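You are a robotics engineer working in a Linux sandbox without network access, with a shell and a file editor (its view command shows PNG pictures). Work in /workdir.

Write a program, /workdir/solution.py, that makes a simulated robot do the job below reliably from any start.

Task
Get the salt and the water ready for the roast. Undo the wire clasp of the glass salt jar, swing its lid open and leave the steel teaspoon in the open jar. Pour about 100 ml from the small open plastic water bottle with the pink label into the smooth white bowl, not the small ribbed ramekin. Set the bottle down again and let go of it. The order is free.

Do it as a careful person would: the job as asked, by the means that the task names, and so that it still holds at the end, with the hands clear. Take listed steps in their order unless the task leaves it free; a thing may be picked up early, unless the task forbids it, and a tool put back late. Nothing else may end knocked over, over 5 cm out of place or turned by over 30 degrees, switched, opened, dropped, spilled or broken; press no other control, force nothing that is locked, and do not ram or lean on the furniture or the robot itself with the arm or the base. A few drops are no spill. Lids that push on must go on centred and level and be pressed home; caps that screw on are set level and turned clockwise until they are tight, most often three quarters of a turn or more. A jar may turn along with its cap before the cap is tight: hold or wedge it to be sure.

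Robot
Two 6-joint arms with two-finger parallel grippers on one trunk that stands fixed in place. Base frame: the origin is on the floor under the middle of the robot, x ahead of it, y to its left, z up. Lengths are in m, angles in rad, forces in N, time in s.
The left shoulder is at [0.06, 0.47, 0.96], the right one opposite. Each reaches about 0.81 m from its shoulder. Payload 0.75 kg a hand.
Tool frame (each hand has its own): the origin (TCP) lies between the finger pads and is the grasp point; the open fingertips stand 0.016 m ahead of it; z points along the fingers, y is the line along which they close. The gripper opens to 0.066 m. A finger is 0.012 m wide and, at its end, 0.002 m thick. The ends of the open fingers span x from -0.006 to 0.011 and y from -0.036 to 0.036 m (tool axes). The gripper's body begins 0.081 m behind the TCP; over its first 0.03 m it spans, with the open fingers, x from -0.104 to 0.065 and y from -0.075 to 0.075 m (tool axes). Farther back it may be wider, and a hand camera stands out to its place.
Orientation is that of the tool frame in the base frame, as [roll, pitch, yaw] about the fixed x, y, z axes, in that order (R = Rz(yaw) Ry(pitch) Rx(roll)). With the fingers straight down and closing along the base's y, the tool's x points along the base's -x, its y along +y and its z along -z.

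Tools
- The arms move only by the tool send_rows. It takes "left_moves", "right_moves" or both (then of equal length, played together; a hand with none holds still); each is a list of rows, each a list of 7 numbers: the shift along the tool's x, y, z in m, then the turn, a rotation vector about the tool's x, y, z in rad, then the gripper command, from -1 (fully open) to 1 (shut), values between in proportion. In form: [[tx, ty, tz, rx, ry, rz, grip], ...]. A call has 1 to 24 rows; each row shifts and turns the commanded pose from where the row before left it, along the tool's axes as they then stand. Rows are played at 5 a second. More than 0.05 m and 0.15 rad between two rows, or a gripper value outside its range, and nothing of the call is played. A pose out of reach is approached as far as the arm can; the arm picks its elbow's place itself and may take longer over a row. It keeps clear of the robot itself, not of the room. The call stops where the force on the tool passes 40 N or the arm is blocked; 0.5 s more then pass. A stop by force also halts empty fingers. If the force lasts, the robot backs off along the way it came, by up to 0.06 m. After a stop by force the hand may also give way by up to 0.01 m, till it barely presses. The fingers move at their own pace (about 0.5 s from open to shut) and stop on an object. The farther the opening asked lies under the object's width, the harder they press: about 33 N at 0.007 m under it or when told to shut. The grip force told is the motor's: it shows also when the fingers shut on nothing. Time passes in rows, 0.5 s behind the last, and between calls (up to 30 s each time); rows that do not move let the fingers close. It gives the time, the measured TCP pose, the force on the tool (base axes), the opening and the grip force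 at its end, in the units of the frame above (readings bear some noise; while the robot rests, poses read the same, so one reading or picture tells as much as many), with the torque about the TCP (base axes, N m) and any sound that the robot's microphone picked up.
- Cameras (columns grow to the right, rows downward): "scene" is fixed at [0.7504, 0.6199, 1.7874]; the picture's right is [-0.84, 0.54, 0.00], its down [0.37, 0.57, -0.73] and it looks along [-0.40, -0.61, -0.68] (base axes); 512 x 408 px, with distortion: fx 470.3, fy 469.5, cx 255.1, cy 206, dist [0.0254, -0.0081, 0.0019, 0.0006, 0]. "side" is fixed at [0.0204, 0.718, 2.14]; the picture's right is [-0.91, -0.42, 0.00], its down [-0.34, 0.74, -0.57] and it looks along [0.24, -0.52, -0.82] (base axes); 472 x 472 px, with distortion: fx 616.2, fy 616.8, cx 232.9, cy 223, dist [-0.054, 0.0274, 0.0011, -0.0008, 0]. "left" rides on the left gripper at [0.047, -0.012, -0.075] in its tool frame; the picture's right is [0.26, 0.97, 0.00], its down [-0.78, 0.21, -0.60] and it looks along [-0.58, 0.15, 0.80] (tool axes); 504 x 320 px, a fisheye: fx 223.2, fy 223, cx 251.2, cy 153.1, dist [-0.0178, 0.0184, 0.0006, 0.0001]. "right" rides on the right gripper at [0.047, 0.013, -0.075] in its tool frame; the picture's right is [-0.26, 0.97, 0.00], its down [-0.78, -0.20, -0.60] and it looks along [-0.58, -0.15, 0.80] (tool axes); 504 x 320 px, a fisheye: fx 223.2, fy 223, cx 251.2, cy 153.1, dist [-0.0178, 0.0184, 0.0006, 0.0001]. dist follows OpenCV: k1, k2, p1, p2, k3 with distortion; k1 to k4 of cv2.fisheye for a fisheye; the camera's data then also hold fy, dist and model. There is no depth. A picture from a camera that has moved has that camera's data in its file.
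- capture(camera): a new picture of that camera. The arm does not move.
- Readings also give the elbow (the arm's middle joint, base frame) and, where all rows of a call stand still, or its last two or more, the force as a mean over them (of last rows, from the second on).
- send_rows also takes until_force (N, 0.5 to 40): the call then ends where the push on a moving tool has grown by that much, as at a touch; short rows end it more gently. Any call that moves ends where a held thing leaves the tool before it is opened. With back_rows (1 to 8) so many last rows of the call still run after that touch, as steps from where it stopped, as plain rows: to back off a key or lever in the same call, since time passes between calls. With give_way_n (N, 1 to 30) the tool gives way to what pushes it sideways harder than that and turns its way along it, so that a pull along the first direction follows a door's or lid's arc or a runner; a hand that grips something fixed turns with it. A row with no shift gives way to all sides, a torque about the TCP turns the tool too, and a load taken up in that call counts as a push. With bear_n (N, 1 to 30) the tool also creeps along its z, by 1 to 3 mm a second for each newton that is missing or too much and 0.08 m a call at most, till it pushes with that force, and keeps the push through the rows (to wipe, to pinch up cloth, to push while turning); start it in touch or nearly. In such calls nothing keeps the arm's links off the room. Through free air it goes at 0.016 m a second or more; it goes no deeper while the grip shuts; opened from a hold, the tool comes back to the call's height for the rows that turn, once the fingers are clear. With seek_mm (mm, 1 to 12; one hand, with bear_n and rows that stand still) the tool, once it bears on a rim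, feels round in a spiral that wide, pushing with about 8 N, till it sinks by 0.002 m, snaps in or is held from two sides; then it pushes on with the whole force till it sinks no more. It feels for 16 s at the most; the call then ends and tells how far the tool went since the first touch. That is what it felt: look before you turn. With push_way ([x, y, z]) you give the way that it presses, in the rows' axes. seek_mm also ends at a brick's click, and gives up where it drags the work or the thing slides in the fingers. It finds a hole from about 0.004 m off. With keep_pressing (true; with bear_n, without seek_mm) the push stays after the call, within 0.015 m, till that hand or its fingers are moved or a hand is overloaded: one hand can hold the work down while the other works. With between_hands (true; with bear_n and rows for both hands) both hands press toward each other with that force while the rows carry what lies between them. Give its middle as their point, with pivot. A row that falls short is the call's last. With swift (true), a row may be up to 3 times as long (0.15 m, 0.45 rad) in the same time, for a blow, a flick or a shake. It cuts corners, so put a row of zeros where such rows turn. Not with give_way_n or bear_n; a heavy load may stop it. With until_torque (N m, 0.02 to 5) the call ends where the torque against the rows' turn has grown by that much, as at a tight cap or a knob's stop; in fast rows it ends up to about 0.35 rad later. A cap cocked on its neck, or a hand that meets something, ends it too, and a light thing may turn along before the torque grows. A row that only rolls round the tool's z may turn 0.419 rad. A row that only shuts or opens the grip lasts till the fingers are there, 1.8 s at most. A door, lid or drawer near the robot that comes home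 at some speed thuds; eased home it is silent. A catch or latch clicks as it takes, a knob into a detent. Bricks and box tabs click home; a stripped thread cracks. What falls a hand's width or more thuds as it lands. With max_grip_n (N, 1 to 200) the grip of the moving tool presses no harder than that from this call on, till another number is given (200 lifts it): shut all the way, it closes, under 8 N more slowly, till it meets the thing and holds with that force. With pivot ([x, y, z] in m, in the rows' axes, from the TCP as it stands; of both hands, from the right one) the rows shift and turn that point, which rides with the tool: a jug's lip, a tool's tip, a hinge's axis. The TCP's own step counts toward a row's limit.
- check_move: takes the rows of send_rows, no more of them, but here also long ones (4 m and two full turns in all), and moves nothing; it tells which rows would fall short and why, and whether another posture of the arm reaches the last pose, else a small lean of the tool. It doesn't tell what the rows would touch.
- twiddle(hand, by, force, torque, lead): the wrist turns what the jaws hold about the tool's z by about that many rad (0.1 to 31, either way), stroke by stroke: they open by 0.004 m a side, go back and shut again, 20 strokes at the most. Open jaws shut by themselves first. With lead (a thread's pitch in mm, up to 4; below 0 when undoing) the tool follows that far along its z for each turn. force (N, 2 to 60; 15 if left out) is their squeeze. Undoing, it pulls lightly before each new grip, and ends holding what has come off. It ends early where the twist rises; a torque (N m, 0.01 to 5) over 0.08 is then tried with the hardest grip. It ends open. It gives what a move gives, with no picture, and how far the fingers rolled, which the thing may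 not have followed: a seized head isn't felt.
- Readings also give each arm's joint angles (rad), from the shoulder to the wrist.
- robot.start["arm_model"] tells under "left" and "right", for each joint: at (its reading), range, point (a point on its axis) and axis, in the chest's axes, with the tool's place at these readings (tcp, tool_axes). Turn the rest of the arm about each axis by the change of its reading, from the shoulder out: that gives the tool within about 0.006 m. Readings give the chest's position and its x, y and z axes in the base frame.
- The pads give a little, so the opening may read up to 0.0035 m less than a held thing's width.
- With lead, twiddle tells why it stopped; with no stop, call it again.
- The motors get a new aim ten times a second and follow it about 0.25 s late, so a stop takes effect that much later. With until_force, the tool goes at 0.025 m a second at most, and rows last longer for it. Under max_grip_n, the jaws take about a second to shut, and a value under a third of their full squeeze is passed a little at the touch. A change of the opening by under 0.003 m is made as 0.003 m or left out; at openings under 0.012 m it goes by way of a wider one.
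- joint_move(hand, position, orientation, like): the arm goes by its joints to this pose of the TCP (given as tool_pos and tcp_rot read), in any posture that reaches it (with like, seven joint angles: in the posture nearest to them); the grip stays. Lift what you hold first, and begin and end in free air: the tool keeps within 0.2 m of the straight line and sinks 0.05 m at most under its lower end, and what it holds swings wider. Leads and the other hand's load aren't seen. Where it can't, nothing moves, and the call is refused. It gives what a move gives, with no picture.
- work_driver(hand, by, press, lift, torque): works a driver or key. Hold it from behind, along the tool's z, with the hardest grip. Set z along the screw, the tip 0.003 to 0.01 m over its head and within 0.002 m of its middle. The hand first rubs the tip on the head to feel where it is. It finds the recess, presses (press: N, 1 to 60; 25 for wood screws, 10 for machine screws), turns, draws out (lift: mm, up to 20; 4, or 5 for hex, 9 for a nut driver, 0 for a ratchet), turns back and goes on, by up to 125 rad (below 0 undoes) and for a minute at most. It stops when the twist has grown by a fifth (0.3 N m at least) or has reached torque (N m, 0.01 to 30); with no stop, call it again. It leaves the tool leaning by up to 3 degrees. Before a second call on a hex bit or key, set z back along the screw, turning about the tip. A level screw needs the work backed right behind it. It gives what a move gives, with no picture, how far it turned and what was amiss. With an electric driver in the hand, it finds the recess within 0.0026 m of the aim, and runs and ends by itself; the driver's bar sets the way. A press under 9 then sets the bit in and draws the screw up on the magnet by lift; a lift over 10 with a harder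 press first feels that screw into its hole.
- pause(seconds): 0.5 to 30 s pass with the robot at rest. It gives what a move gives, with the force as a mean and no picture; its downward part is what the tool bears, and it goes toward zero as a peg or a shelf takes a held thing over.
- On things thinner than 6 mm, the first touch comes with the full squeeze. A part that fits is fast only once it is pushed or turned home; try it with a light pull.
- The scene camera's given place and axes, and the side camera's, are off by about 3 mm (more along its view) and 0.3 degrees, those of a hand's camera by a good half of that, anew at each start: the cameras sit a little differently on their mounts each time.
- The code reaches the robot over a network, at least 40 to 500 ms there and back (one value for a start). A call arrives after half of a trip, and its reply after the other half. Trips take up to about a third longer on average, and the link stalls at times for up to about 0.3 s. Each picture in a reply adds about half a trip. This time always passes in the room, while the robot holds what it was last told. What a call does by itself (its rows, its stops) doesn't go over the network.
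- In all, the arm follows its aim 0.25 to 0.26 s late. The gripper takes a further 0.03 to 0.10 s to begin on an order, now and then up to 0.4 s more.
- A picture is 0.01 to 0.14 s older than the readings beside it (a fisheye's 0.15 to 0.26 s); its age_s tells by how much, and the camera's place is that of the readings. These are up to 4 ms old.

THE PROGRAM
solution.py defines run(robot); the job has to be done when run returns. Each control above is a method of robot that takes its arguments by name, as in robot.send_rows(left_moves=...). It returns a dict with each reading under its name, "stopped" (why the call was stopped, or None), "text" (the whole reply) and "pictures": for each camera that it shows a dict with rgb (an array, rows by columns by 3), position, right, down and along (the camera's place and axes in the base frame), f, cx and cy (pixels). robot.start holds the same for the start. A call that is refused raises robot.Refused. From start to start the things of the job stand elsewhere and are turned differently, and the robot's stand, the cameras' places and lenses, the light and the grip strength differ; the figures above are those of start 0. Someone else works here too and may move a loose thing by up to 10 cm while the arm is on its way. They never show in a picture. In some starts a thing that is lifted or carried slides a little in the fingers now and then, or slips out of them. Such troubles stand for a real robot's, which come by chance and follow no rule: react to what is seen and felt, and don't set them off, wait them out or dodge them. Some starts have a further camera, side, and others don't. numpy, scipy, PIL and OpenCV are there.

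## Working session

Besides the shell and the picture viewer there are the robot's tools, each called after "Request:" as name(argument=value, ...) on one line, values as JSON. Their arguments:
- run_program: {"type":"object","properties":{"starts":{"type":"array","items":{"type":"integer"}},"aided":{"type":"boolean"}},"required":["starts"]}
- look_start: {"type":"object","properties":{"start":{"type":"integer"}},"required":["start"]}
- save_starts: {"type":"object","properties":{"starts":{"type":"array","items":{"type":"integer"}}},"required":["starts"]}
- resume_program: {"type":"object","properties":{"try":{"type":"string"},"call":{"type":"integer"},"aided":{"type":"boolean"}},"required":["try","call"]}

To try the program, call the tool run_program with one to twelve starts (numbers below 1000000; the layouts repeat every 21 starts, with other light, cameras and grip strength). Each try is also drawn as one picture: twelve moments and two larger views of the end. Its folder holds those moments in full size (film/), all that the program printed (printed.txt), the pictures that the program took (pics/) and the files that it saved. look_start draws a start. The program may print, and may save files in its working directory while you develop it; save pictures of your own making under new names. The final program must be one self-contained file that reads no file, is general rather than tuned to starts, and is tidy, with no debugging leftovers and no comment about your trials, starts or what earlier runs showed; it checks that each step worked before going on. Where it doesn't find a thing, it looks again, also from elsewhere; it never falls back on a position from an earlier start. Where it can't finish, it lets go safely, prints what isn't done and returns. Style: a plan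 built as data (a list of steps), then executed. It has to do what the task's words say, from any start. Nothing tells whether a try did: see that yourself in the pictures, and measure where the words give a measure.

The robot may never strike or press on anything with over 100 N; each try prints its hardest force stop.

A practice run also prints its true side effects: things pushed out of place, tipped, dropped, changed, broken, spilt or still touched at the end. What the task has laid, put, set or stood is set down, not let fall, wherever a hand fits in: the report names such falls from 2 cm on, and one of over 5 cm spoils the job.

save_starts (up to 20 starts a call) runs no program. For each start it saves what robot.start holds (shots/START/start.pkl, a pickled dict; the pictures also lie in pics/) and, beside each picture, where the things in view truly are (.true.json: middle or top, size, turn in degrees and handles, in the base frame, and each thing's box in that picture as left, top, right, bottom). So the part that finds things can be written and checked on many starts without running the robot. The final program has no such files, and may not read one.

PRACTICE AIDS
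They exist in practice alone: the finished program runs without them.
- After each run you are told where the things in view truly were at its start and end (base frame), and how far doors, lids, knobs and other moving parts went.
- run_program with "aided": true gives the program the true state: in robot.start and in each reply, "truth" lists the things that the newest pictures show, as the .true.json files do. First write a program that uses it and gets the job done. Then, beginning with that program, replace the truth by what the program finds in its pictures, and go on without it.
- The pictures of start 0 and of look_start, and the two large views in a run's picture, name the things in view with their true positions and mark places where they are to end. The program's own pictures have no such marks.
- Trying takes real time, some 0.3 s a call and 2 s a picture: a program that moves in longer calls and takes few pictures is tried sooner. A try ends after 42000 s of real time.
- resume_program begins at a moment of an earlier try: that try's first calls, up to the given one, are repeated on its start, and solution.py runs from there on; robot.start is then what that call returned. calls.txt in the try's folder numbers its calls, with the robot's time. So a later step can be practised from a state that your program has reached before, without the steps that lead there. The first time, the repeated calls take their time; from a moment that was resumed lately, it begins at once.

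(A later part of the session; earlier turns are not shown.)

```bash
cd /workdir; cat src/e_find.py src/f_fit.py
```

```text
# ---------------------------------------------------------------- finding things on the counter

CELL = 0.002
GRID = np.stack(np.meshgrid(np.arange(0.2, 0.86, CELL), np.arange(-0.5, 0.52, CELL), indexing="ij"), -1)
SPOON_ROWS = 240  # of the grid: the spoon is sought in front of the row of dishes
BOWL_RADIUS, BOWL_TOP = 0.078, TABLE + 0.069
LID_RING, LID_RING_Z = (0.037, 0.045), TABLE + 0.146


def colourfulness(view):
    """High on red and green, low on grey, wood and the pink label."""
    r, g, b = np.moveaxis(view.rgb.astype(np.float32), -1, 0)
    return np.clip(np.maximum(r - 1.7 * np.maximum(g, 1.5 * b), np.minimum(g - 0.85 * r, g - 1.6 * b)) / 15, 0, 1)


def from_above(view, image, z):
    """The image laid on the level z, and where it shows anything."""
    u = view.project(np.dstack([GRID, np.full(GRID.shape[:2], z)])).astype(np.float32)
    seen = cv2.remap(view.free, u, None, cv2.INTER_NEAREST)
    return cv2.remap(image, u, None, cv2.INTER_LINEAR), cv2.erode(seen, np.ones((5, 5))).astype(np.float32)


def ring_kernel(radius, width=0.0015):
    span = np.arange(-int(radius / CELL) - 4, int(radius / CELL) + 5) * CELL
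    x, y = np.meshgrid(span, span, indexing="ij")
    r = np.hypot(x, y) + 1e-9
    weight = np.exp(-0.5 * ((r - radius) / width) ** 2)
    return weight / weight.sum(), x / r, y / r


def rim_votes(flat, seen, radius):
    """For each cell, the share of a circle round it that is brighter inside than outside."""
    slope = np.stack(np.gradient(blur(flat, 0.7)))
    slope *= seen / (np.hypot(*slope) + 0.04)
    weight, x, y = ring_kernel(radius)
    return -cv2.filter2D(slope[0], -1, weight * x) - cv2.filter2D(slope[1], -1, weight * y)


def jar_votes(view):
    flat, seen = from_above(view, view.shade, LID_RING_Z)
    outer, inner = rim_votes(flat, seen, LID_RING[1]), -rim_votes(flat, seen, LID_RING[0])
    return np.minimum(outer, inner) + (outer + inner) / 4, seen


def bowl_votes(view):
    flat, seen = from_above(view, view.shade, BOWL_TOP)
    red, blue = (from_above(view, view.rgb[..., i].astype(np.float32), BOWL_TOP)[0] for i in (0, 2))
    white = seen * (flat > np.median(view.shade[view.free > 0]) + 0.1) * (blue > 0.7 * red)
    inside = cv2.filter2D(white.astype(np.float32), -1, ring_kernel(BOWL_RADIUS - 0.012, 0.004)[0])
    return rim_votes(flat, seen, BOWL_RADIUS) * inside**2 * 2, seen


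def bottle_votes(view):
    pink, seen = from_above(view, view.pink, TABLE + 0.093)
    busy = from_above(view, colourfulness(view), TABLE + 0.093)[0]
    around = cv2.filter2D(busy + pink, -1, ring_kernel(0.07, 0.012)[0])
    return blur(pink * seen, 0.014 / CELL) - 2 * around, seen


def best_cell(values, near=None, within=0.15):
    if near is not None:
        values = np.where(np.linalg.norm(GRID - near[:2], axis=-1) < within, values, -1.0)
    cell = np.unravel_index(values.argmax(), values.shape)
    return GRID[cell], values[cell]


def pooled(views, votes):
    """The votes of all views. Each camera's map may lie a little off the others'."""
    total = weights = 0
    for name in {v.name for v in views}:
        maps = np.array([votes(v) for v in views if v.name == name])
        count = maps[:, 1].sum(0)
        mean = (maps[:, 0] * maps[:, 1]).sum(0) / np.maximum(count, 1)
        loose = cv2.dilate(mean, disc(11))
        total, weights = total + (0.8 * loose + 0.2 * mean) * np.sqrt(count), weights + np.sqrt(count)
    return total / np.maximum(weights, 0.6 * weights.max())


def spoon_kernels(yaw):
    """Weights of parts of the spoon against what lies beside them."""
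    span = np.arange(-46, 47) * CELL
    x, y = np.meshgrid(span, span, indexing="ij")
    along, across = x * np.cos(yaw) + y * np.sin(yaw), y * np.cos(yaw) - x * np.sin(yaw)
    oval = np.hypot((along - 0.048) / 0.022, across / 0.0145)
    handle = (np.abs(along + 0.022) < 0.045) & (np.abs(across) < 0.005)
    parts = [(handle, (np.abs(np.abs(along) - 0.084) < 0.006) & (np.abs(across) < 0.005))]
    for aside in (across, -across):
        parts.append(((oval < 1.05) & (aside > 0.007), (np.abs(oval - 1.7) < 0.2) & (aside > 0.012)))
        parts.append((handle, (np.abs(along + 0.022) < 0.045) & (np.abs(aside - 0.014) < 0.004)))
    return [inside / inside.sum() - outside / outside.sum() for inside, outside in parts]


def find_spoon(views, near=None, within=0.15):
    """The spoon's pose, and how clearly it shows."""
    def edges(view):
        slope = np.hypot(*np.gradient(blur(view.shade, 0.6)))
        return from_above(view, slope / (slope + 0.06), TABLE + 0.008)

    maps, weights = [], []
    for name in {v.name for v in views}:
        flat, seen = np.moveaxis(np.array([edges(v) for v in views if v.name == name]), 1, 0)[..., :SPOON_ROWS, :]
        maps.append((flat * seen).sum(0) / np.maximum(seen.sum(0), 1))
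        weights.append(np.sqrt(len(seen)))
    best = []
    for yaw in np.arange(48) * np.pi / 24:
        kernels = spoon_kernels(yaw)
        votes = [np.maximum(np.min([cv2.filter2D(m, -1, k) for k in kernels], 0), 0) for m in maps]
        total = np.zeros(GRID.shape[:2])
        total[:SPOON_ROWS] = np.average([0.8 * cv2.dilate(v, disc(13)) + 0.2 * v for v in votes], 0, weights)
        place, value = best_cell(total, near, within)
        best.append((np.r_[place, TABLE, yaw], value))
    return max(best, key=lambda b: b[1])


def tray_posts(views):
    """The roasting tray, known by its vegetables, as posts."""
    def votes(view):
        flat, seen = from_above(view, colourfulness(view), TABLE + 0.07)
        return blur(flat, 0.02 / CELL), seen
    labels, count = ndimage.label(pooled(views, votes) > 0.16)
    if not count:
        return NO_POSTS
    cells = np.argwhere(labels == np.bincount(labels[labels > 0]).argmax())
    filled = cv2.fillConvexPoly(np.zeros(labels.shape, np.uint8), cv2.convexHull(np.int32(cells[:, ::-1])), 1)
    return posts(GRID[::15, ::15][filled[::15, ::15] > 0], 0.045, TABLE + 0.095)


def waist_error(views, fixed, places):
    """How far an arm's views must be turned about its shoulder to agree with the fixed cameras."""
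    shoulder, turns, weights = SHOULDER[views[0].name][:2], [], []
    for votes, place in places:
        (ours, a), (theirs, b) = (best_cell(pooled(some, votes), place, 0.05) for some in (views, fixed))
        turns.append(bearing(theirs - shoulder) - bearing(ours - shoulder))
        weights.append(max(a * b, 0.001) ** 2)
    return np.average(turns, weights=weights)


def bare_spots(views, radius):
    """Spots round which the counter is bare this far."""
    def usual(image_of):
        flat, seen = np.moveaxis(np.array([from_above(v, image_of(v), TABLE) for v in views]), 1, 0)
        ranked = np.sort(np.where(seen > 0, flat, 9.0), 0)
        return np.take_along_axis(ranked, np.int32(0.4 * seen.sum(0))[None], 0)[0]

    edges = usual(lambda v: np.hypot(*np.gradient(blur(v.shade, 1.0))))
    shade = usual(lambda v: v.shade)
    taken = (blur(edges, 2.0) > 0.035) | (shade > np.median(shade[100:250, 200:400]) + 0.55) | (GRID[..., 0] < 0.35)
    bare = ndimage.distance_transform_edt(np.pad(~taken, 1))[1:-1, 1:-1] * CELL > radius
    return GRID[::10, ::10][bare[::10, ::10]]


# ---------------------------------------------------------------- fitting outlines in close views

def shown(view, pixels):
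    return pick(view.free, pixels) > 0.9


def rise(view, image, high, low, half):
    """How much higher the image is at the points high than at their partners low, from -1 to 1."""
    a, b = view.project(high), view.project(low)
    step = pick(image, a) - pick(image, b)
    return step / (np.abs(step) + half) * (shown(view, a) & shown(view, b))


def change(view, one, other):
    """How much the colour differs between the points and their partners, from 0 to 1."""
    a, b = view.project(one), view.project(other)
    step = np.sqrt(sum((pick(c, a) - pick(c, b)) ** 2 for c in view.colours))
    return step / (step + 0.4) * (shown(view, a) & shown(view, b))


def fit(score, start, reach):
    """Climb with wide pairs of points first, then with close ones."""
    rough, _ = climb(lambda g: score(g, 0.002), start, reach, 9, 2)
    return climb(lambda g: score(g, 0.0008), rough, np.array(reach) / 8, 5, 4)


# The jar: its place is the middle of the pale ring on the shut lid.

def ring_score(views, centres, apart, radii=LID_RING, turn=np.eye(3)):
    pale = np.vstack([circle((0, 0), radii[0] + apart, 0), circle((0, 0), radii[1] - apart, 0)]) @ turn.T
    dark = np.vstack([circle((0, 0), radii[0] - apart, 0), circle((0, 0), radii[1] + apart, 0)]) @ turn.T
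    return np.mean([rise(v, v.shade, centres[:, None] + pale, centres[:, None] + dark, 0.15).mean(1)
                    for v in views], 0)


def fit_jar(views, start, reach=0.024):
    return fit(functools.partial(ring_score, views), start, [reach, reach, reach * 2 / 3])


# Points of the jar, from its place: x runs toward the clasp.
CLASP_PIVOT, LID_HINGE = np.array([0.056, 0, -0.033]), np.array([-0.054, 0, -0.013])
CLASP_TOP, CLASP_BAR, CLASP_HALF_WIDTH = np.array([0.06, 0, 0.009]), np.array([0.056, 0, -0.003]), 0.0115
JAR_RADIUS = 0.049


def clasp_score(views, centre, yaws, angles):
    """How well wire loops at these bearings, swung out by these angles, show in the views."""
    side = np.array([0, CLASP_HALF_WIDTH, 0])
    top, bar = CLASP_TOP - CLASP_PIVOT, CLASP_BAR - CLASP_PIVOT
    loop = np.vstack([np.linspace(top - 0.7 * side, top + 0.7 * side, 7), np.linspace(bar - side, bar + side, 7),
                      np.linspace(top + 0.9 * side, bar / 2 + side, 7), np.linspace(top - 0.9 * side, bar / 2 - side, 7)])
    swung = CLASP_PIVOT + loop @ np.swapaxes(rot(np.outer(angles, [0, 1, 0])), 1, 2)
    points = centre + swung @ np.swapaxes(rot(np.outer(yaws, UP)), 1, 2)
    total = seen = 0
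    for view in views:
        back, pixels = view.p - points, view.project(points)
        nearest = ((centre - points)[..., :2] * back[..., :2]).sum(-1) / (back[..., :2] ** 2).sum(-1)
        passing = points + back * np.clip(nearest, 0, np.maximum((centre[2] - points[..., 2]) / back[..., 2], 0))[..., None]
        clear = shown(view, pixels) & (np.linalg.norm((passing - centre)[..., :2], axis=-1) > JAR_RADIUS - 0.002)
        total, seen = total + (pick(view.wires, pixels) * clear).sum(1), seen + clear.sum(1)
    return total / (seen + 0.3 * len(loop))


def fit_clasp(views, centre):
    """The bearing of the shut clasp, and how much clearer it shows there than anywhere else."""
    yaws = np.radians(np.arange(360.0))
    scores = ndimage.gaussian_filter1d(clasp_score(views, centre, yaws, 0 * yaws), 1.5, mode="wrap")
    yaw = yaws[scores.argmax()]
    return yaw, scores.max(), scores[np.abs(wrap(yaws - yaw)) > 0.5].max()


# The bowl: its place is the middle of its rim.

def fit_bowl(views, start, reach=0.024):
    def score(centres, apart):
        inner, outer = (centres[:, None] + circle((0, 0), BOWL_RADIUS + s * apart, 0) for s in (-1.5, 1.5))
        return np.mean([rise(v, v.shade, inner, outer, 0.2).mean(1) for v in views], 0)
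    return fit(score, start, [reach, reach, reach / 4])


# The spoon: its pose is the spot on the counter under its middle, and the way that its bowl points.
# At these distances from its middle it has these half widths and heights.
SPOON = np.array([[-0.07, 0.004, 0.003], [-0.05, 0.0042, 0.004], [-0.02, 0.003, 0.01], [0.01, 0.0026, 0.012],
                  [0.025, 0.0032, 0.011], [0.031, 0.0105, 0.011], [0.04, 0.0145, 0.009], [0.05, 0.0145, 0.009],
                  [0.06, 0.012, 0.009], [0.068, 0.004, 0.008], [0.07, 0.0, 0.008]])


def spoon_score(views, poses, apart):
    along = np.r_[np.linspace(-0.068, 0.024, 14), np.linspace(0.029, 0.066, 10)]
    width, height = (np.interp(along, SPOON[:, 0], SPOON[:, i]) for i in (1, 2))
    edge = np.column_stack([along, width, height])
    outward = unit(np.column_stack([-np.gradient(width, along), np.ones_like(along), np.zeros_like(along)]))
    edge = np.vstack([edge, edge * [1, -1, 1], *[SPOON[[0, -1]] * [1, 0, 1]] * 2])
    outward = np.vstack([outward, outward * [1, -1, 1], *[[[-1, 0, 0], [1, 0, 0]]] * 2])
    turns = np.swapaxes(rot(np.outer(poses[:, 3], UP)), 1, 2)
    inside, outside, beyond = (poses[:, None, :3] + (edge + k * apart * outward) @ turns for k in (-1, 1, 3))
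    return np.mean([(change(v, inside, outside) - change(v, outside, beyond) / 2).mean(1) for v in views], 0)


def fit_spoon(views, start, reach=0.024):
    rough, _ = climb(lambda g: spoon_score(views, g, 0.0025), start, [reach, reach, 0, 0.15], (13, 13, 1, 7), 1)
    rough, _ = climb(lambda g: spoon_score(views, g, 0.0015), rough, [0.005, 0.005, 0.006, 0.05], 5, 2)
    return climb(lambda g: spoon_score(views, g, 0.0008), rough, [0.002, 0.002, 0.002, 0.02], 5, 3)


# The bottle: its place is the middle of its foot.

LABEL_RADIUS, LABEL_FOOT, BODY_RADIUS, NECK_RING = 0.029, 0.085, 0.028, (0.0143, 0.1465)


def bottle_score(view, feet, axes, apart, from_below):
    """How well bottles with these feet and axes match the label, the sides and the ring on the neck."""
    feet, axes = feet[:, None], np.broadcast_to(axes, feet.shape)[:, None]
    toward = view.p - feet
    toward = toward - (toward * axes).sum(-1, keepdims=True) * axes
    limb = np.arccos(np.minimum(LABEL_RADIUS / np.linalg.norm(toward, axis=-1, keepdims=True), 0.9))
    toward = unit(toward)
    aside = np.cross(axes, toward)

    def wall(angle, radius, height):
        return feet + height * axes + radius * (np.cos(angle) * toward + np.sin(angle) * aside)

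    arc = limb * np.linspace(-0.85, 0.85, 16)[:, None]
    hem = rise(view, view.pink, wall(arc, LABEL_RADIUS, LABEL_FOOT + apart),
               wall(arc, LABEL_RADIUS, LABEL_FOOT - apart), 0.2).mean(1)
    sides = limb * np.tile([-1, 1], 8)[:, None]
    total = hem
    for radius, low, high in ((LABEL_RADIUS, 0.087, 0.109), (BODY_RADIUS, 0.015, 0.08)):
        heights = np.linspace(low, high, 16)[:, None]
        total = total + change(view, wall(sides, radius - apart, heights), wall(sides, radius + apart, heights)).mean(1)
    radius, height = NECK_RING
    if from_below:
        far_hem = change(view, *(wall(np.pi + 1.3 * arc, LABEL_RADIUS, LABEL_FOOT + s * apart) for s in (-1.5, 1.5)))
        collar = change(view, *(wall(1.3 * arc, radius + 0.0012 + s * apart, height + s * apart) for s in (-1, 1)))
        return (total + far_hem.mean(1) + collar.mean(1)) / 5
    around = np.linspace(0, 2 * np.pi, 16, endpoint=False)[:, None]
    collar = [rise(view, view.shade, wall(around, radius, height), wall(around, radius + s, height), 0.15) for s in (-0.004, 0.004)]
    return (total + np.mean(collar, (0, 2))) / 4


def fit_bottle(views, start, reach=0.032):
    from_below = views[0].p[2] < start[2] + LABEL_FOOT
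    return fit(lambda g, apart: np.mean([bottle_score(v, g, UP, apart, from_below) for v in views], 0),
               start, [reach, reach, reach / 2])


GRIP_HEIGHT = 0.07
Held = collections.namedtuple("Held", "foot axis")  # the bottle in tool axes


def fit_held(view, held):
    """How the bottle sits in the hand, sought near how it sat before."""
    p, axes = view.tool
    ahead, aside = np.cross([0, 1, 0], held.axis), np.array([0, 1, 0])

    def bottles(g):
        axis = unit(held.axis + g[:, 3:] @ [ahead, aside])
        return held.foot + GRIP_HEIGHT * (held.axis - axis) + g[:, :3] @ [held.axis, aside, ahead], axis

    def score(g, apart):
        foot, axis = bottles(g)
        return bottle_score(view, p + foot @ axes.T, axis @ axes.T, apart, True) - g**2 @ [0, 0, 150, 0.5, 4]

    best, _ = climb(lambda g: score(g, 0.0015), [-0.012, 0, 0, 0, 0], [0.027, 0, 0.012, 0.24, 0], (19, 1, 9, 7, 1), 1)
    best, value = climb(lambda g: score(g, 0.0006), best, [0.003, 0.003, 0.003, 0.08, 0.04], 5, 4)
    return Held(*(part[0] for part in bottles(best[None]))), value


# The water: its surface is level, and the bottle's inside has this radius at these heights.

INSIDE = np.array([[0.001, 0.024], [0.005, 0.0273], [0.108, 0.0278], [0.113, 0.027], [0.122, 0.0235],
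                   [0.137, 0.016], [0.147, 0.0113], [0.163, 0.0113]])
MOUTH_Z, MOUTH_RADIUS = INSIDE[-1]


def water_below(level, tilt):
    """The millilitres that lie below this level over the middle of the foot, in a bottle so tilted."""
    z = np.linspace(INSIDE[0, 0], MOUTH_Z, 163)
    r = np.interp(z, *INSIDE.T)
    wet = np.clip((np.asarray(level)[..., None] - z * np.cos(tilt)) / (r * np.sin(tilt) + 1e-4), -1, 1)
    return (r * r * (np.arccos(-wet) + wet * np.sqrt(1 - wet * wet))).sum(-1) * (z[1] - z[0]) * 1e6


def water_kept(tilt):
    """The millilitres that stay in the bottle at this tilt."""
    return water_below(MOUTH_Z * np.cos(tilt) - MOUTH_RADIUS * np.sin(tilt), tilt)


def tilt_keeping(volume):
    tilts = np.radians(np.arange(100.0, 50.0, -1))
    return np.interp(volume, [water_kept(tilt) for tilt in tilts], tilts)


VOLUMES = np.arange(10.0, 291.0)


def water_line(view, held, far):
    """For each volume, how sharp an edge shows where its surface meets the near or far wall, and how much is seen."""
    p, axes = view.tool
    foot, axis = p + axes @ held.foot, axes @ held.axis
    eye = view.p - foot
    toward = eye - axis * (eye @ axis)
    limb, aside = np.arccos(BODY_RADIUS / np.linalg.norm(toward)), np.cross(axis, unit(toward))
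    arc = np.linspace(-0.8, 0.8, 40)[:, None] * (np.pi - limb if far else limb) + np.pi * far
    wall = INSIDE[1, 1] * (np.cos(arc) * unit(toward) + np.sin(arc) * aside)
    inside = np.maximum(-2 * (wall * (toward - wall)).sum(1) / ((toward - wall) ** 2).sum(1), 0)
    levels = np.linspace(-0.03, 0.17, 201)
    levels = np.interp(VOLUMES, water_below(levels, np.arccos(axis[2])), levels)[:, None]
    edges = []
    for lean in np.linspace(-0.05, 0.05, 9):
        z = (levels + lean * wall @ aside - wall[:, 2]) / axis[2]
        pixels = [view.project(foot + wall + (z + up / axis[2])[..., None] * axis)
                  for up in np.linspace(-0.0018, 0.0018, 4) * (1 + 0.6 * far)]
        seen = (z > 0.012) & (z + inside * (eye @ axis - z) < LABEL_FOOT - 0.003) & shown(view, pixels[0])
        if far:
            seen &= (levels < eye[2] - 0.004) & (z < LABEL_FOOT + 0.02)
        below, step, above = np.linalg.norm(np.diff([[pick(c, u) for c in view.colours] for u in pixels], axis=0), axis=1)
        beside = (below + above) / 2
        edges.append(((step - beside) / (step + beside + 0.08) * seen).mean(1))
    return np.max(edges, 0), seen.mean(1)


def water_volume(lines, least, most):
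    """The volume that the lines of several views agree on, and by how much it beats any other."""
    edge, seen = np.sum([(ndimage.maximum_filter1d(edge, 7), seen) for edge, seen in lines], 0)
    scores = np.where((VOLUMES >= least) & (VOLUMES <= most), ndimage.uniform_filter1d(edge / (seen + 0.4), 7), 0)
    volume = VOLUMES[scores.argmax()]
    return volume, scores.max() - scores[np.abs(VOLUMES - volume) > 12].max()
```

```bash
cd /workdir; cat src/g_plan.py src/h_job.py
```

```text
# ---------------------------------------------------------------- choosing how to do each move

Plan = collections.namedtuple("Plan", "cost path how")
NO_PLAN = Plan(np.inf, None, None)


def cheapest(options, judge):
    """The best plan. Options are (cost, how), and judge(how) adds the cost of the arm's way."""
    best = NO_PLAN
    for cost, how in sorted(options, key=lambda option: option[0]):
        if cost >= best.cost - 0.05:
            break
        more, path = judge(how)
        if cost + more < best.cost:
            best = Plan(cost + more, path, how)
    return best


def degrees(*values):
    return np.radians(values)


class Jar:
    """The jar's place and the bearing of its clasp. Its own axes have x toward the clasp."""

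    def __init__(self, place, yaw):
        self.place, self.yaw, self.axes = place, yaw, rot_z(yaw)

    def point(self, local):
        return self.place + np.asarray(local) @ self.axes.T

    def tool(self, tip, axes, spot=FINGERTIP):
        """The pose that puts a spot of the tool at tip, with tip and axes given in the jar's axes."""
        return self.point(tip - axes @ spot), self.axes @ axes

    def furnish(self, room, clasp, lid):
        """Enter the jar in the room, with its clasp and its lid swung out by these angles."""
        loop = self.point(CLASP_PIVOT + np.outer([0.3, 0.65, 1], rot_y(clasp) @ (CLASP_TOP - CLASP_PIVOT)))
        plate = np.vstack([circle((0, 0), 0.037, -0.006, 12), [[0, 0, -0.006], [0.049, 0, -0.006]]])
        plate = self.point(LID_HINGE + (plate - LID_HINGE) @ rot_y(-lid).T)
        room.things["jar"] = (posts(circle(self.place, 0.042, 0, 24), 0.007, self.place[2] + MOUTH[2]) if lid
                              else posts(self.place, JAR_RADIUS - 0.001, self.place[2]))
        room.things["clasp"] = posts(loop, CLASP_HALF_WIDTH, loop[:, 2] + 0.003, loop[:, 2] - 0.01)
        room.things["lid"] = posts(plate, 0.011, plate[:, 2] + 0.008, plate[:, 2] - 0.012)


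MOUTH = np.array([0.0, 0.0, -0.018])
CLASP_DOWN, LID_OPEN = np.radians(125), np.radians(125)
SPREAD_GAPS = (0.014, 0.024, 0.034)


AT_THE_JAR = {"jar": -0.003, "clasp": ANY, "lid": ANY}


def over_clasp(lean, slant, roll):
    """Tool axes, in the jar's axes, with the hand slanted to one side and leaning in over the lid."""
    return rot([slant, 0, 0]) @ rot_y(-lean) @ tilted(0, 0, roll)


def spread_poses(jar, lean, slant, roll):
    """Ways of the shut fingertips: in between lid and clasp, outward as they open, and off."""
    axes, side = over_clasp(lean, slant, roll), np.sin(slant)
    outward = axes[:, 1] * np.sign(axes[0, 1])
    seat = np.array([0.0515 + 0.004 * max(np.sin(lean), 0), 0.003 * side, -0.004 + 0.005 * abs(side)])
    entry = seat - axes[:, 2] * 0.012 * np.cos(slant) ** 2 + [-0.002, 0, 0.008 * abs(side)]
    wedge = [entry + 0.035 * UP, entry + 0.012 * UP, entry, seat]
    spread = [seat + outward * (gap / 2 - 0.002) for gap in SPREAD_GAPS]
    return [[jar.tool(tip, axes) for tip in way] for way in (wedge, spread, [spread[-1] + 0.035 * UP])]


def plan_spread(room, side, jar):
    def judge(how):
        wedge, spread, off = spread_poses(jar, *how)
        return room.judge(side, [wedge[0], wedge[-1], spread[-1], *off], gap=0.0, touch={**AT_THE_JAR, "jar": -0.004})

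    return cheapest([(((lean - 0.05) / 0.35) ** 2 + 0.7 * slant**2, (lean, slant, roll))
                     for lean in degrees(*range(-21, 42, 7)) for slant in degrees(*range(-80, 81, 10))
                     for roll in degrees(-90, 90)], judge)


def sweep_poses(jar, begin, lean, slant, roll, end):
    """The way of the shut fingertips round the clasp's pivot, between these angles."""
    axes = over_clasp(lean, slant, roll)
    arc = [CLASP_PIVOT + rot_y(a) @ [0, 0.005 * np.sin(slant), 0.038] for a in np.linspace(begin, end, 6)]
    off = arc[-1] + rot_y(end) @ [-0.012, 0, 0.004]
    return [jar.tool(tip, axes) for tip in (arc[0] + 0.03 * UP, *arc, off, off - 0.03 * axes[:, 2] + 0.015 * UP)]


def plan_sweep(room, side, jar, begin):
    return cheapest([(((lean + 0.15) / 0.8) ** 2 + 0.3 * slant**2 + 2 * (2.36 - end), (begin, lean, slant, roll, end))
                     for lean in degrees(*range(-30, 51, 10)) for slant in degrees(*range(-75, 76, 15))
                     for roll in degrees(0, -90, 90, 180) for end in degrees(135, 120, 105, 90)],
                    lambda how: room.judge(side, sweep_poses(jar, *how), gap=0.0, touch={**AT_THE_JAR, "jar": 0.001}))


HOOK_GAP, NOSE_UNDERSIDE = 0.035, -0.0115


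def hook_poses(jar, turn, tilt, roll, share):
    """Ways of the open fingers: the lower one in under the lid's nose, round the hinge, and off.

    The hand comes from turn aside of the front, and turns by this share of the lid's angle.
    """
    axes = tilted(np.pi + turn, tilt, roll)
    pad = FINGERTIP + [0, -np.sign(axes[2, 1]) * HOOK_GAP / 2, 0]
    side = np.sin(turn)
    tip = np.array([0.052 + 0.005 * abs(side) + 0.02 * max(abs(turn) - 1.5, 0), -0.009 * side,
                    NOSE_UNDERSIDE - (0.007 + 0.009 * abs(side)) / np.tan(tilt)])
    under = tip - 0.005 * UP
    enter = [jar.tool(under - axes[:, 2] * back, axes, pad) for back in (0.04, 0.018, 0.0)]
    end = np.radians(105 + 8 * share)
    lift = [jar.tool(LID_HINGE + rot_y(-a) @ (tip - LID_HINGE), rot_y(-a * share) @ axes, pad)
            for a in np.linspace(0, end, 9)]
    p, last = lift[-1]
    off = jar.axes @ rot_y(-LID_OPEN)[:, 0] * 0.012 * share
    return enter, lift, [(p + off - last[:, 2] * back, last) for back in (0.005, 0.04)]


def plan_hook(room, side, jar):
    def judge(how):
        enter, lift, leave = hook_poses(jar, *how)
        return room.judge(side, [enter[0], enter[-1], *lift[1:], leave[-1]], gap=HOOK_GAP, touch=AT_THE_JAR)

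    return cheapest([(((tilt - 1.3) / 0.35) ** 2 + 1.5 * (1 - share) + 0.5 * abs(abs(turn) - 1.2) + 3 * max(abs(turn) - 1.45, 0),
                      (turn, tilt, roll, share))
                     for turn in degrees(*range(-110, 111, 10)) for tilt in degrees(55, 65, 75, 85)
                     for roll in degrees(-90, 90) for share in (1, 0.75, 0.5, 0.25, 0)], judge)


GRIP_TILTS = degrees(64, 70, 76)
STEEPEST_POUR, BOTTLE_MASS = np.radians(98), 0.2


def bottle_posts(foot):
    return np.vstack([posts(foot, LABEL_RADIUS, TABLE + 0.125), posts(foot, 0.018, TABLE + MOUTH_Z)])


def bottle_balls(held):
    heights, radii = np.array([0.018, 0.045, 0.075, 0.105, 0.135, 0.155]), [0.032, 0.031, 0.031, 0.03, 0.02, 0.015]
    return np.column_stack([held.foot + np.outer(heights, held.axis), radii])


def held_at(tilt):
    up = tilted(0, tilt)[2]
    return Held(np.array([0.004, 0, 0.002]) - GRIP_HEIGHT * up, up)


def holding(held, foot, axes):
    """The tool's pose that puts the held bottle at foot with these axes: z up the bottle, x away from the hand."""
    ahead = unit([0, 0, 1] - held.axis * held.axis[2])
    tool = axes @ np.array([ahead, np.cross(held.axis, ahead), held.axis])
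    return foot - tool @ held.foot, tool


def bottle_poses(held, foot, azimuth):
    """The hand before the standing bottle, round it, and with the bottle raised."""
    p, axes = holding(held, foot, rot_z(azimuth))
    return [(p - 0.065 * axes[:, 2], axes), (p, axes), (p + 0.05 * UP, axes)]


def plan_bottle(room, side, foot, held):
    """How to take the bottle from this place, or to set it down there."""
    straight = bearing(foot - SHOULDER[side])
    return cheapest([(0.3 * abs(turn), straight + turn) for turn in degrees(*range(-120, 121, 10))],
                    lambda azimuth: room.judge(side, bottle_poses(held, foot, azimuth), BOTTLE_MASS, touch={"bottle": ANY}))


def pour_pose(held, bowl, how, tilt):
    """The bottle tilted toward the bowl, its mouth short of the middle and its side just over the rim."""
    azimuth, spin, short, lift = how
    axes = rot_z(azimuth) @ rot_y(tilt) @ rot_z(spin)
    middle = bowl - heading(azimuth) * (MOUTH_Z - GRIP_HEIGHT + short) + (0.044 + lift + 0.045 * np.cos(tilt) ** 2) * UP
    return holding(held, middle - GRIP_HEIGHT * axes[:, 2], axes)


def plan_pour(room, side, bowl, held):
    def judge(how):
        poses = [pour_pose(held, bowl, how, tilt) for tilt in np.linspace(0, STEEPEST_POUR, 7)]
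        return room.judge(side, poses, BOTTLE_MASS * 0.6, gap=0.056, load=bottle_balls(held),
                          touch={"bowl": 0.008, "bottle": ANY})

    return cheapest([(0.6 * (np.pi / 2 - abs(spin)) + 40 * (short - 0.015) + 40 * lift, (azimuth, spin, short, lift))
                     for azimuth in degrees(*range(0, 360, 10)) for spin in degrees(-90, -70, -50, 50, 70, 90)
                     for short in (0.015, 0.03) for lift in (0, 0.015, 0.035)], judge)


SPOON_GRIP, SPOON_GAP, LET_GO_GAP = np.array([-0.031, 0, 0.008]), 0.026, 0.016
JAR_FLOOR = -0.137  # from the jar's place; the spoon sinks through the salt down to it


def pinch_poses(spoon, pitch, cant, roll):
    """The hand over the spoon's handle and round it, with the fingertips just off the counter."""
    axes = rot_z(spoon[3]) @ rot([cant, 0, 0]) @ tilted(0, pitch, roll)
    tip = spoon[:3] + rot_z(spoon[3]) @ SPOON_GRIP + axes[:, 2] * 0.005
    p = tip - axes @ FINGERTIP
    p = p + axes[:, 2] / axes[2, 2] * (spoon[2] + 0.001 - placed(finger_balls(0.008), p, axes)[:, 2].min())
    return [(p - 0.03 * axes[:, 2] + 0.015 * UP, axes), (p, axes), (p + 0.06 * UP, axes)]


def spoon_in_hand(spoon, pose):
    """The spoon's tip and its axes (x toward the tip) in tool axes."""
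    p, axes = pose
    return (spoon[:3] + rot_z(spoon[3]) @ SPOON[-1] - p) @ axes, axes.T @ rot_z(spoon[3])


def spoon_balls(grip):
    tip, axes = grip
    return np.column_stack([tip - np.outer([0.012, 0.028, 0.055, 0.085, 0.11, 0.135], axes[:, 0]),
                            [0.012, 0.015, 0.006, 0.006, 0.006, 0.006]])


def stand_poses(grip, jar, azimuth, lean, spin, short):
    """The spoon over the jar's mouth, and this far short of its floor with the tip leaning toward the azimuth."""
    tip, axes = grip
    tool = rot_z(azimuth) @ rot_y(np.pi - lean) @ rot_z(spin) @ rot_y(-np.pi / 2) @ axes.T
    over = jar.point(MOUTH + 0.025 * UP) + heading(azimuth) * 0.02 * np.tan(lean)
    down = jar.point([0, 0, JAR_FLOOR + short]) + heading(azimuth) * 0.052 * np.tan(lean)
    poses = [(spot - tool @ tip, tool) for spot in (over, 0.2 * over + 0.8 * down, down)]
    return poses, (poses[-1][0] - 0.035 * tool[:, 2] + 0.015 * UP, tool)


STANDS = [(1.5 * abs(lean - 0.4) + 0.1 * abs(spin) + 50 * (short - 0.016), (azimuth, lean, spin, short))
          for azimuth in degrees(*range(0, 360, 24)) for lean in degrees(8, 16, 23)
          for spin in degrees(*range(-180, 180, 20)) for short in (0.016, 0.026, 0.036, 0.046)]


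def plan_stand(room, side, jar, grip):
    def judge(how):
        way, off = stand_poses(grip, jar, *how)
        if not postures(side, *way[0]) or apart(placed(finger_balls(LET_GO_GAP), *way[-1]), room.things["jar"]) < 0.004:
            return np.inf, None
        cost, path = room.judge(side, [way[0], way[-1], off], gap=LET_GO_GAP, touch={"jar": 0.004})
        if path and room.clearance(side, path[:2], 0.006, spoon_balls(grip), {"jar": ANY}).min() < 0.006:
            return np.inf, None
        return cost, path

    return cheapest(STANDS, judge)


def plan_pinch(room, side, spoon, jar):
    """How to take the spoon so that the same arm can stand it in the jar."""
    @functools.cache
    def standing(pitch, roll):
        return plan_stand(room, side, jar, spoon_in_hand(spoon, pinch_poses(spoon, pitch, 0, roll)[1])).cost

    def judge(how):
        cost, path = room.judge(side, pinch_poses(spoon, *how), gap=SPOON_GAP, touch={"counter": ANY, "jar": 0.005})
        return (cost + standing(how[0], how[2]), path) if path else (cost, path)

    return cheapest([(0.8 * (pitch - 0.2) ** 2 + (cant / 0.35) ** 2, (pitch, cant, roll))
                     for pitch in degrees(*range(-40, 41, 10)) for cant in degrees(0, -10, 10, -20, 20, -30, 30)
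                     for roll in (0, np.pi)], judge)


# ---------------------------------------------------------------- keeping track of things

# Places of the right hand's TCP over the counter, with the bearing and the tilt of its fingers.
SURVEY = [((0.30, -0.36, 1.18), 55, 10), ((0.38, -0.30, 1.18), 75, 25), ((0.40, -0.16, 1.18), 70, 25),
          ((0.33, -0.20, 1.23), 45, 20), ((0.32, -0.08, 1.18), 30, 15), ((0.20, -0.08, 1.20), 10, 30),
          ((0.20, -0.22, 1.17), 35, 15), ((0.22, -0.34, 1.22), 25, 35)]

# For each thing: its height, how it is found and fitted, the least fit, and from where it is best seen.
Kind = collections.namedtuple("Kind", "z votes fit enough aim distance directions")
KINDS = {
    "bottle": Kind(TABLE, bottle_votes, fit_bottle, 0.27, 0.1, 0.22, [(42, -40), (42, 40)]),
    "bowl": Kind(BOWL_TOP, bowl_votes, fit_bowl, 0.22, -0.01, 0.27, [(55, -30), (55, 30)]),
    "jar": Kind(LID_RING_Z, jar_votes, fit_jar, 0.22, -0.005, 0.18, [(65, -100), (88, 0), (65, 100), (65, 0)]),
    "spoon": Kind(TABLE, None, fit_spoon, 0.2, 0.005, 0.2, [(55, -60), (80, 0), (55, 60)]),
}


def need(plan, what):
    if plan.path is None:
        raise Trouble(f"there is no free way to {what}")
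    return plan


class Job:
    """The arms, and what is known of the things on the counter."""

    def __init__(self, robot):
        self.robot, self.room = robot, Room()
        self.arms = {side: Arm(robot, side) for side in SHOULDER}
        self.arm = self.arms["left"]
        self.overview = []
        self.places = {}
        self.jar_yaw, self.clasp, self.lid = None, 0.0, 0.0
        self.load = None  # the name of what the working hand holds
        self.held = None  # and how it sits there
        self.sighted = {}  # where and how clearly the scene camera last saw things
        self.home, self.squeeze = None, 0.0  # where the bottle stood, and how firmly it has to be held
        self.full = self.poured = None  # millilitres in the bottle at first, and in the bowl

    @property
    def jar(self):
        return Jar(self.places["jar"], self.jar_yaw)

    def put(self, name, place):
        self.places[name] = place
        if name == "bottle":
            self.room.things[name] = bottle_posts(place)
        elif name == "bowl":
            self.room.things[name] = posts(place, BOWL_RADIUS, place[2])
        elif name == "jar" and self.jar_yaw is None:
            self.room.things[name] = posts(place, 0.064, place[2] + 0.015)
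        elif name == "jar":
            self.jar.furnish(self.room, self.clasp, self.lid)

    def hand(self):
        """What the working hand fills of the room."""
        if self.load == "bottle":
            return dict(gap=0.056, load=bottle_balls(self.held), upright=self.held.axis)
        if self.load == "spoon":
            return dict(gap=0.006, load=spoon_balls(self.held))
        return {}

    def go(self, q):
        for stop in self.room.route(self.arm.side, self.arm.joints(), q, **self.hand()):
            self.arm.swing(stop)

    def park(self):
        if np.abs(self.arm.joints() - PARKED).max() > 0.15:
            self.go(PARKED)

    def use(self, side):
        """Make this arm the working one, with the other out of the way."""
        if side != self.arm.side:
            self.park()
            self.arm = self.arms[side]
        return self.arm

    def fixed_views(self):
        return [View(self.robot.capture(camera=name)["pictures"][name], name)
                for name in ("scene", "side") if name in self.robot.start["pictures"]]

    def survey(self):
        """Pictures of the counter from high up, from the working hand."""
        arm, views = self.arm, []
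        mirror = 1 if arm.side == "right" else -1
        for p, azimuth, tilt in SURVEY:
            axes = tilted(np.radians(azimuth) * mirror, np.radians(tilt))
            self.go(posture_near(arm.side, np.multiply(p, [1, mirror, 1]), axes, arm.joints(), 0.03))
            views.append(arm.look())
        return views

    def search(self, name, views, within=None):
        """Find a thing in the views, anywhere or within some way of its last place."""
        near = None if within is None else self.places[name]
        if name == "spoon":
            place, _ = find_spoon(views, near, within)
        else:
            place = at_height(best_cell(pooled(views, KINDS[name].votes), near, within)[0], KINDS[name].z)
        self.put(name, place)

    def keep_track(self):
        """Ask the scene camera what has been moved since it last looked. Returns the names."""
        view, moved = View(self.robot.capture(camera="scene")["pictures"]["scene"], "scene"), []
        for name in ("bottle", "bowl", "jar"):
            if name == self.load or name == "jar" and self.lid:
                continue
            votes, place = KINDS[name].votes(view)[0], self.places[name]
            last, clearly = self.sighted.get(name) or best_cell(votes, place, 0.025)
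            (_, still), (now, best) = best_cell(votes, last, 0.012), best_cell(votes, last, 0.125)
            if best > max(1.5 * still, 0.65 * clearly, 0.2):
                note("MOVED", name, last, now, still, best, clearly)
                self.put(name, place + at_height(now - last, 0))
                last = now
                moved.append(name)
            self.sighted[name] = last, max(clearly, still)
        return moved

    def views_of(self, target, distance, directions, turn=0.0):
        """Pictures of a point from these elevations and bearings, in degrees from the arm's own side."""
        arm, views = self.arm, []
        for elevation, azimuth in np.radians(directions):
            q = self.room.viewpoint(arm.side, arm.joints(), target, distance, elevation,
                                    bearing(SHOULDER[arm.side] - target) + azimuth + turn)
            if q is not None:
                self.go(q)
                views.append(arm.look())
        return views

    def locate(self, name):
        """Fit a thing in close views from the working hand, seeking it ever wider. Returns the views."""
        kind = KINDS[name]
        self.arm.set_grip(OPEN)
        for within, turn in ((0.13, 0.0), (0.25, 0.4), (None, -0.4), (0.13, 0.0)):
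            self.keep_track()
            views = self.views_of(self.places[name][:3] + kind.aim * UP, kind.distance, kind.directions, turn)
            if views:
                place, score = kind.fit(views, np.r_[self.places[name][:2], kind.z, self.places[name][3:]])
                note("locate", name, place, score)
                if score > kind.enough:
                    self.put(name, place)
                    return views
            if turn or not views:
                views += self.survey()
                self.park()
            self.search(name, views + self.fixed_views(), within)
        raise Trouble(f"the {name} is not to be seen")

    def back_off(self):
        """Draw the hand straight away from what it is at, by the freest way."""
        arm = self.arm
        p, axes = arm.pose()
        hand = {k: v for k, v in self.hand().items() if k != "upright"}
        ways = []
        for up, back in ((0.06, 0.0), (0.04, 0.04), (0.01, 0.06), (0.03, 0.015)):
            try:
                path = arm.path_through([(p + up * UP - back * axes[:, 2], axes)], 0.012)
                ways.append((np.minimum(self.room.clearance(arm.side, path, **hand), 0.03).mean(), len(ways), path))
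            except Trouble:
                continue
        if ways:
            arm.play(max(ways)[2])


def look_round(job):
    """Calibrate both arms and find everything on the counter."""
    for side in job.arms:
        job.use(side)
    job.park()
    fixed, own = job.fixed_views(), {}
    for side, arm in job.arms.items():
        job.use(side)
        own[side] = job.survey()
        calibrate(arm, own[side])
    job.park()
    job.overview = fixed + own["left"] + own["right"]
    for name in ("jar", "bowl"):
        job.search(name, job.overview)
    for side, arm in job.arms.items():
        arm.offset[0] += waist_error(own[side], fixed, [(KINDS[name].votes, job.places[name]) for name in ("jar", "bowl")])
        for view in own[side]:
            arm.place(view)
    for name in KINDS:
        job.search(name, job.overview)
    job.room.things["tray"] = tray_posts(job.overview)
    job.keep_track()
```

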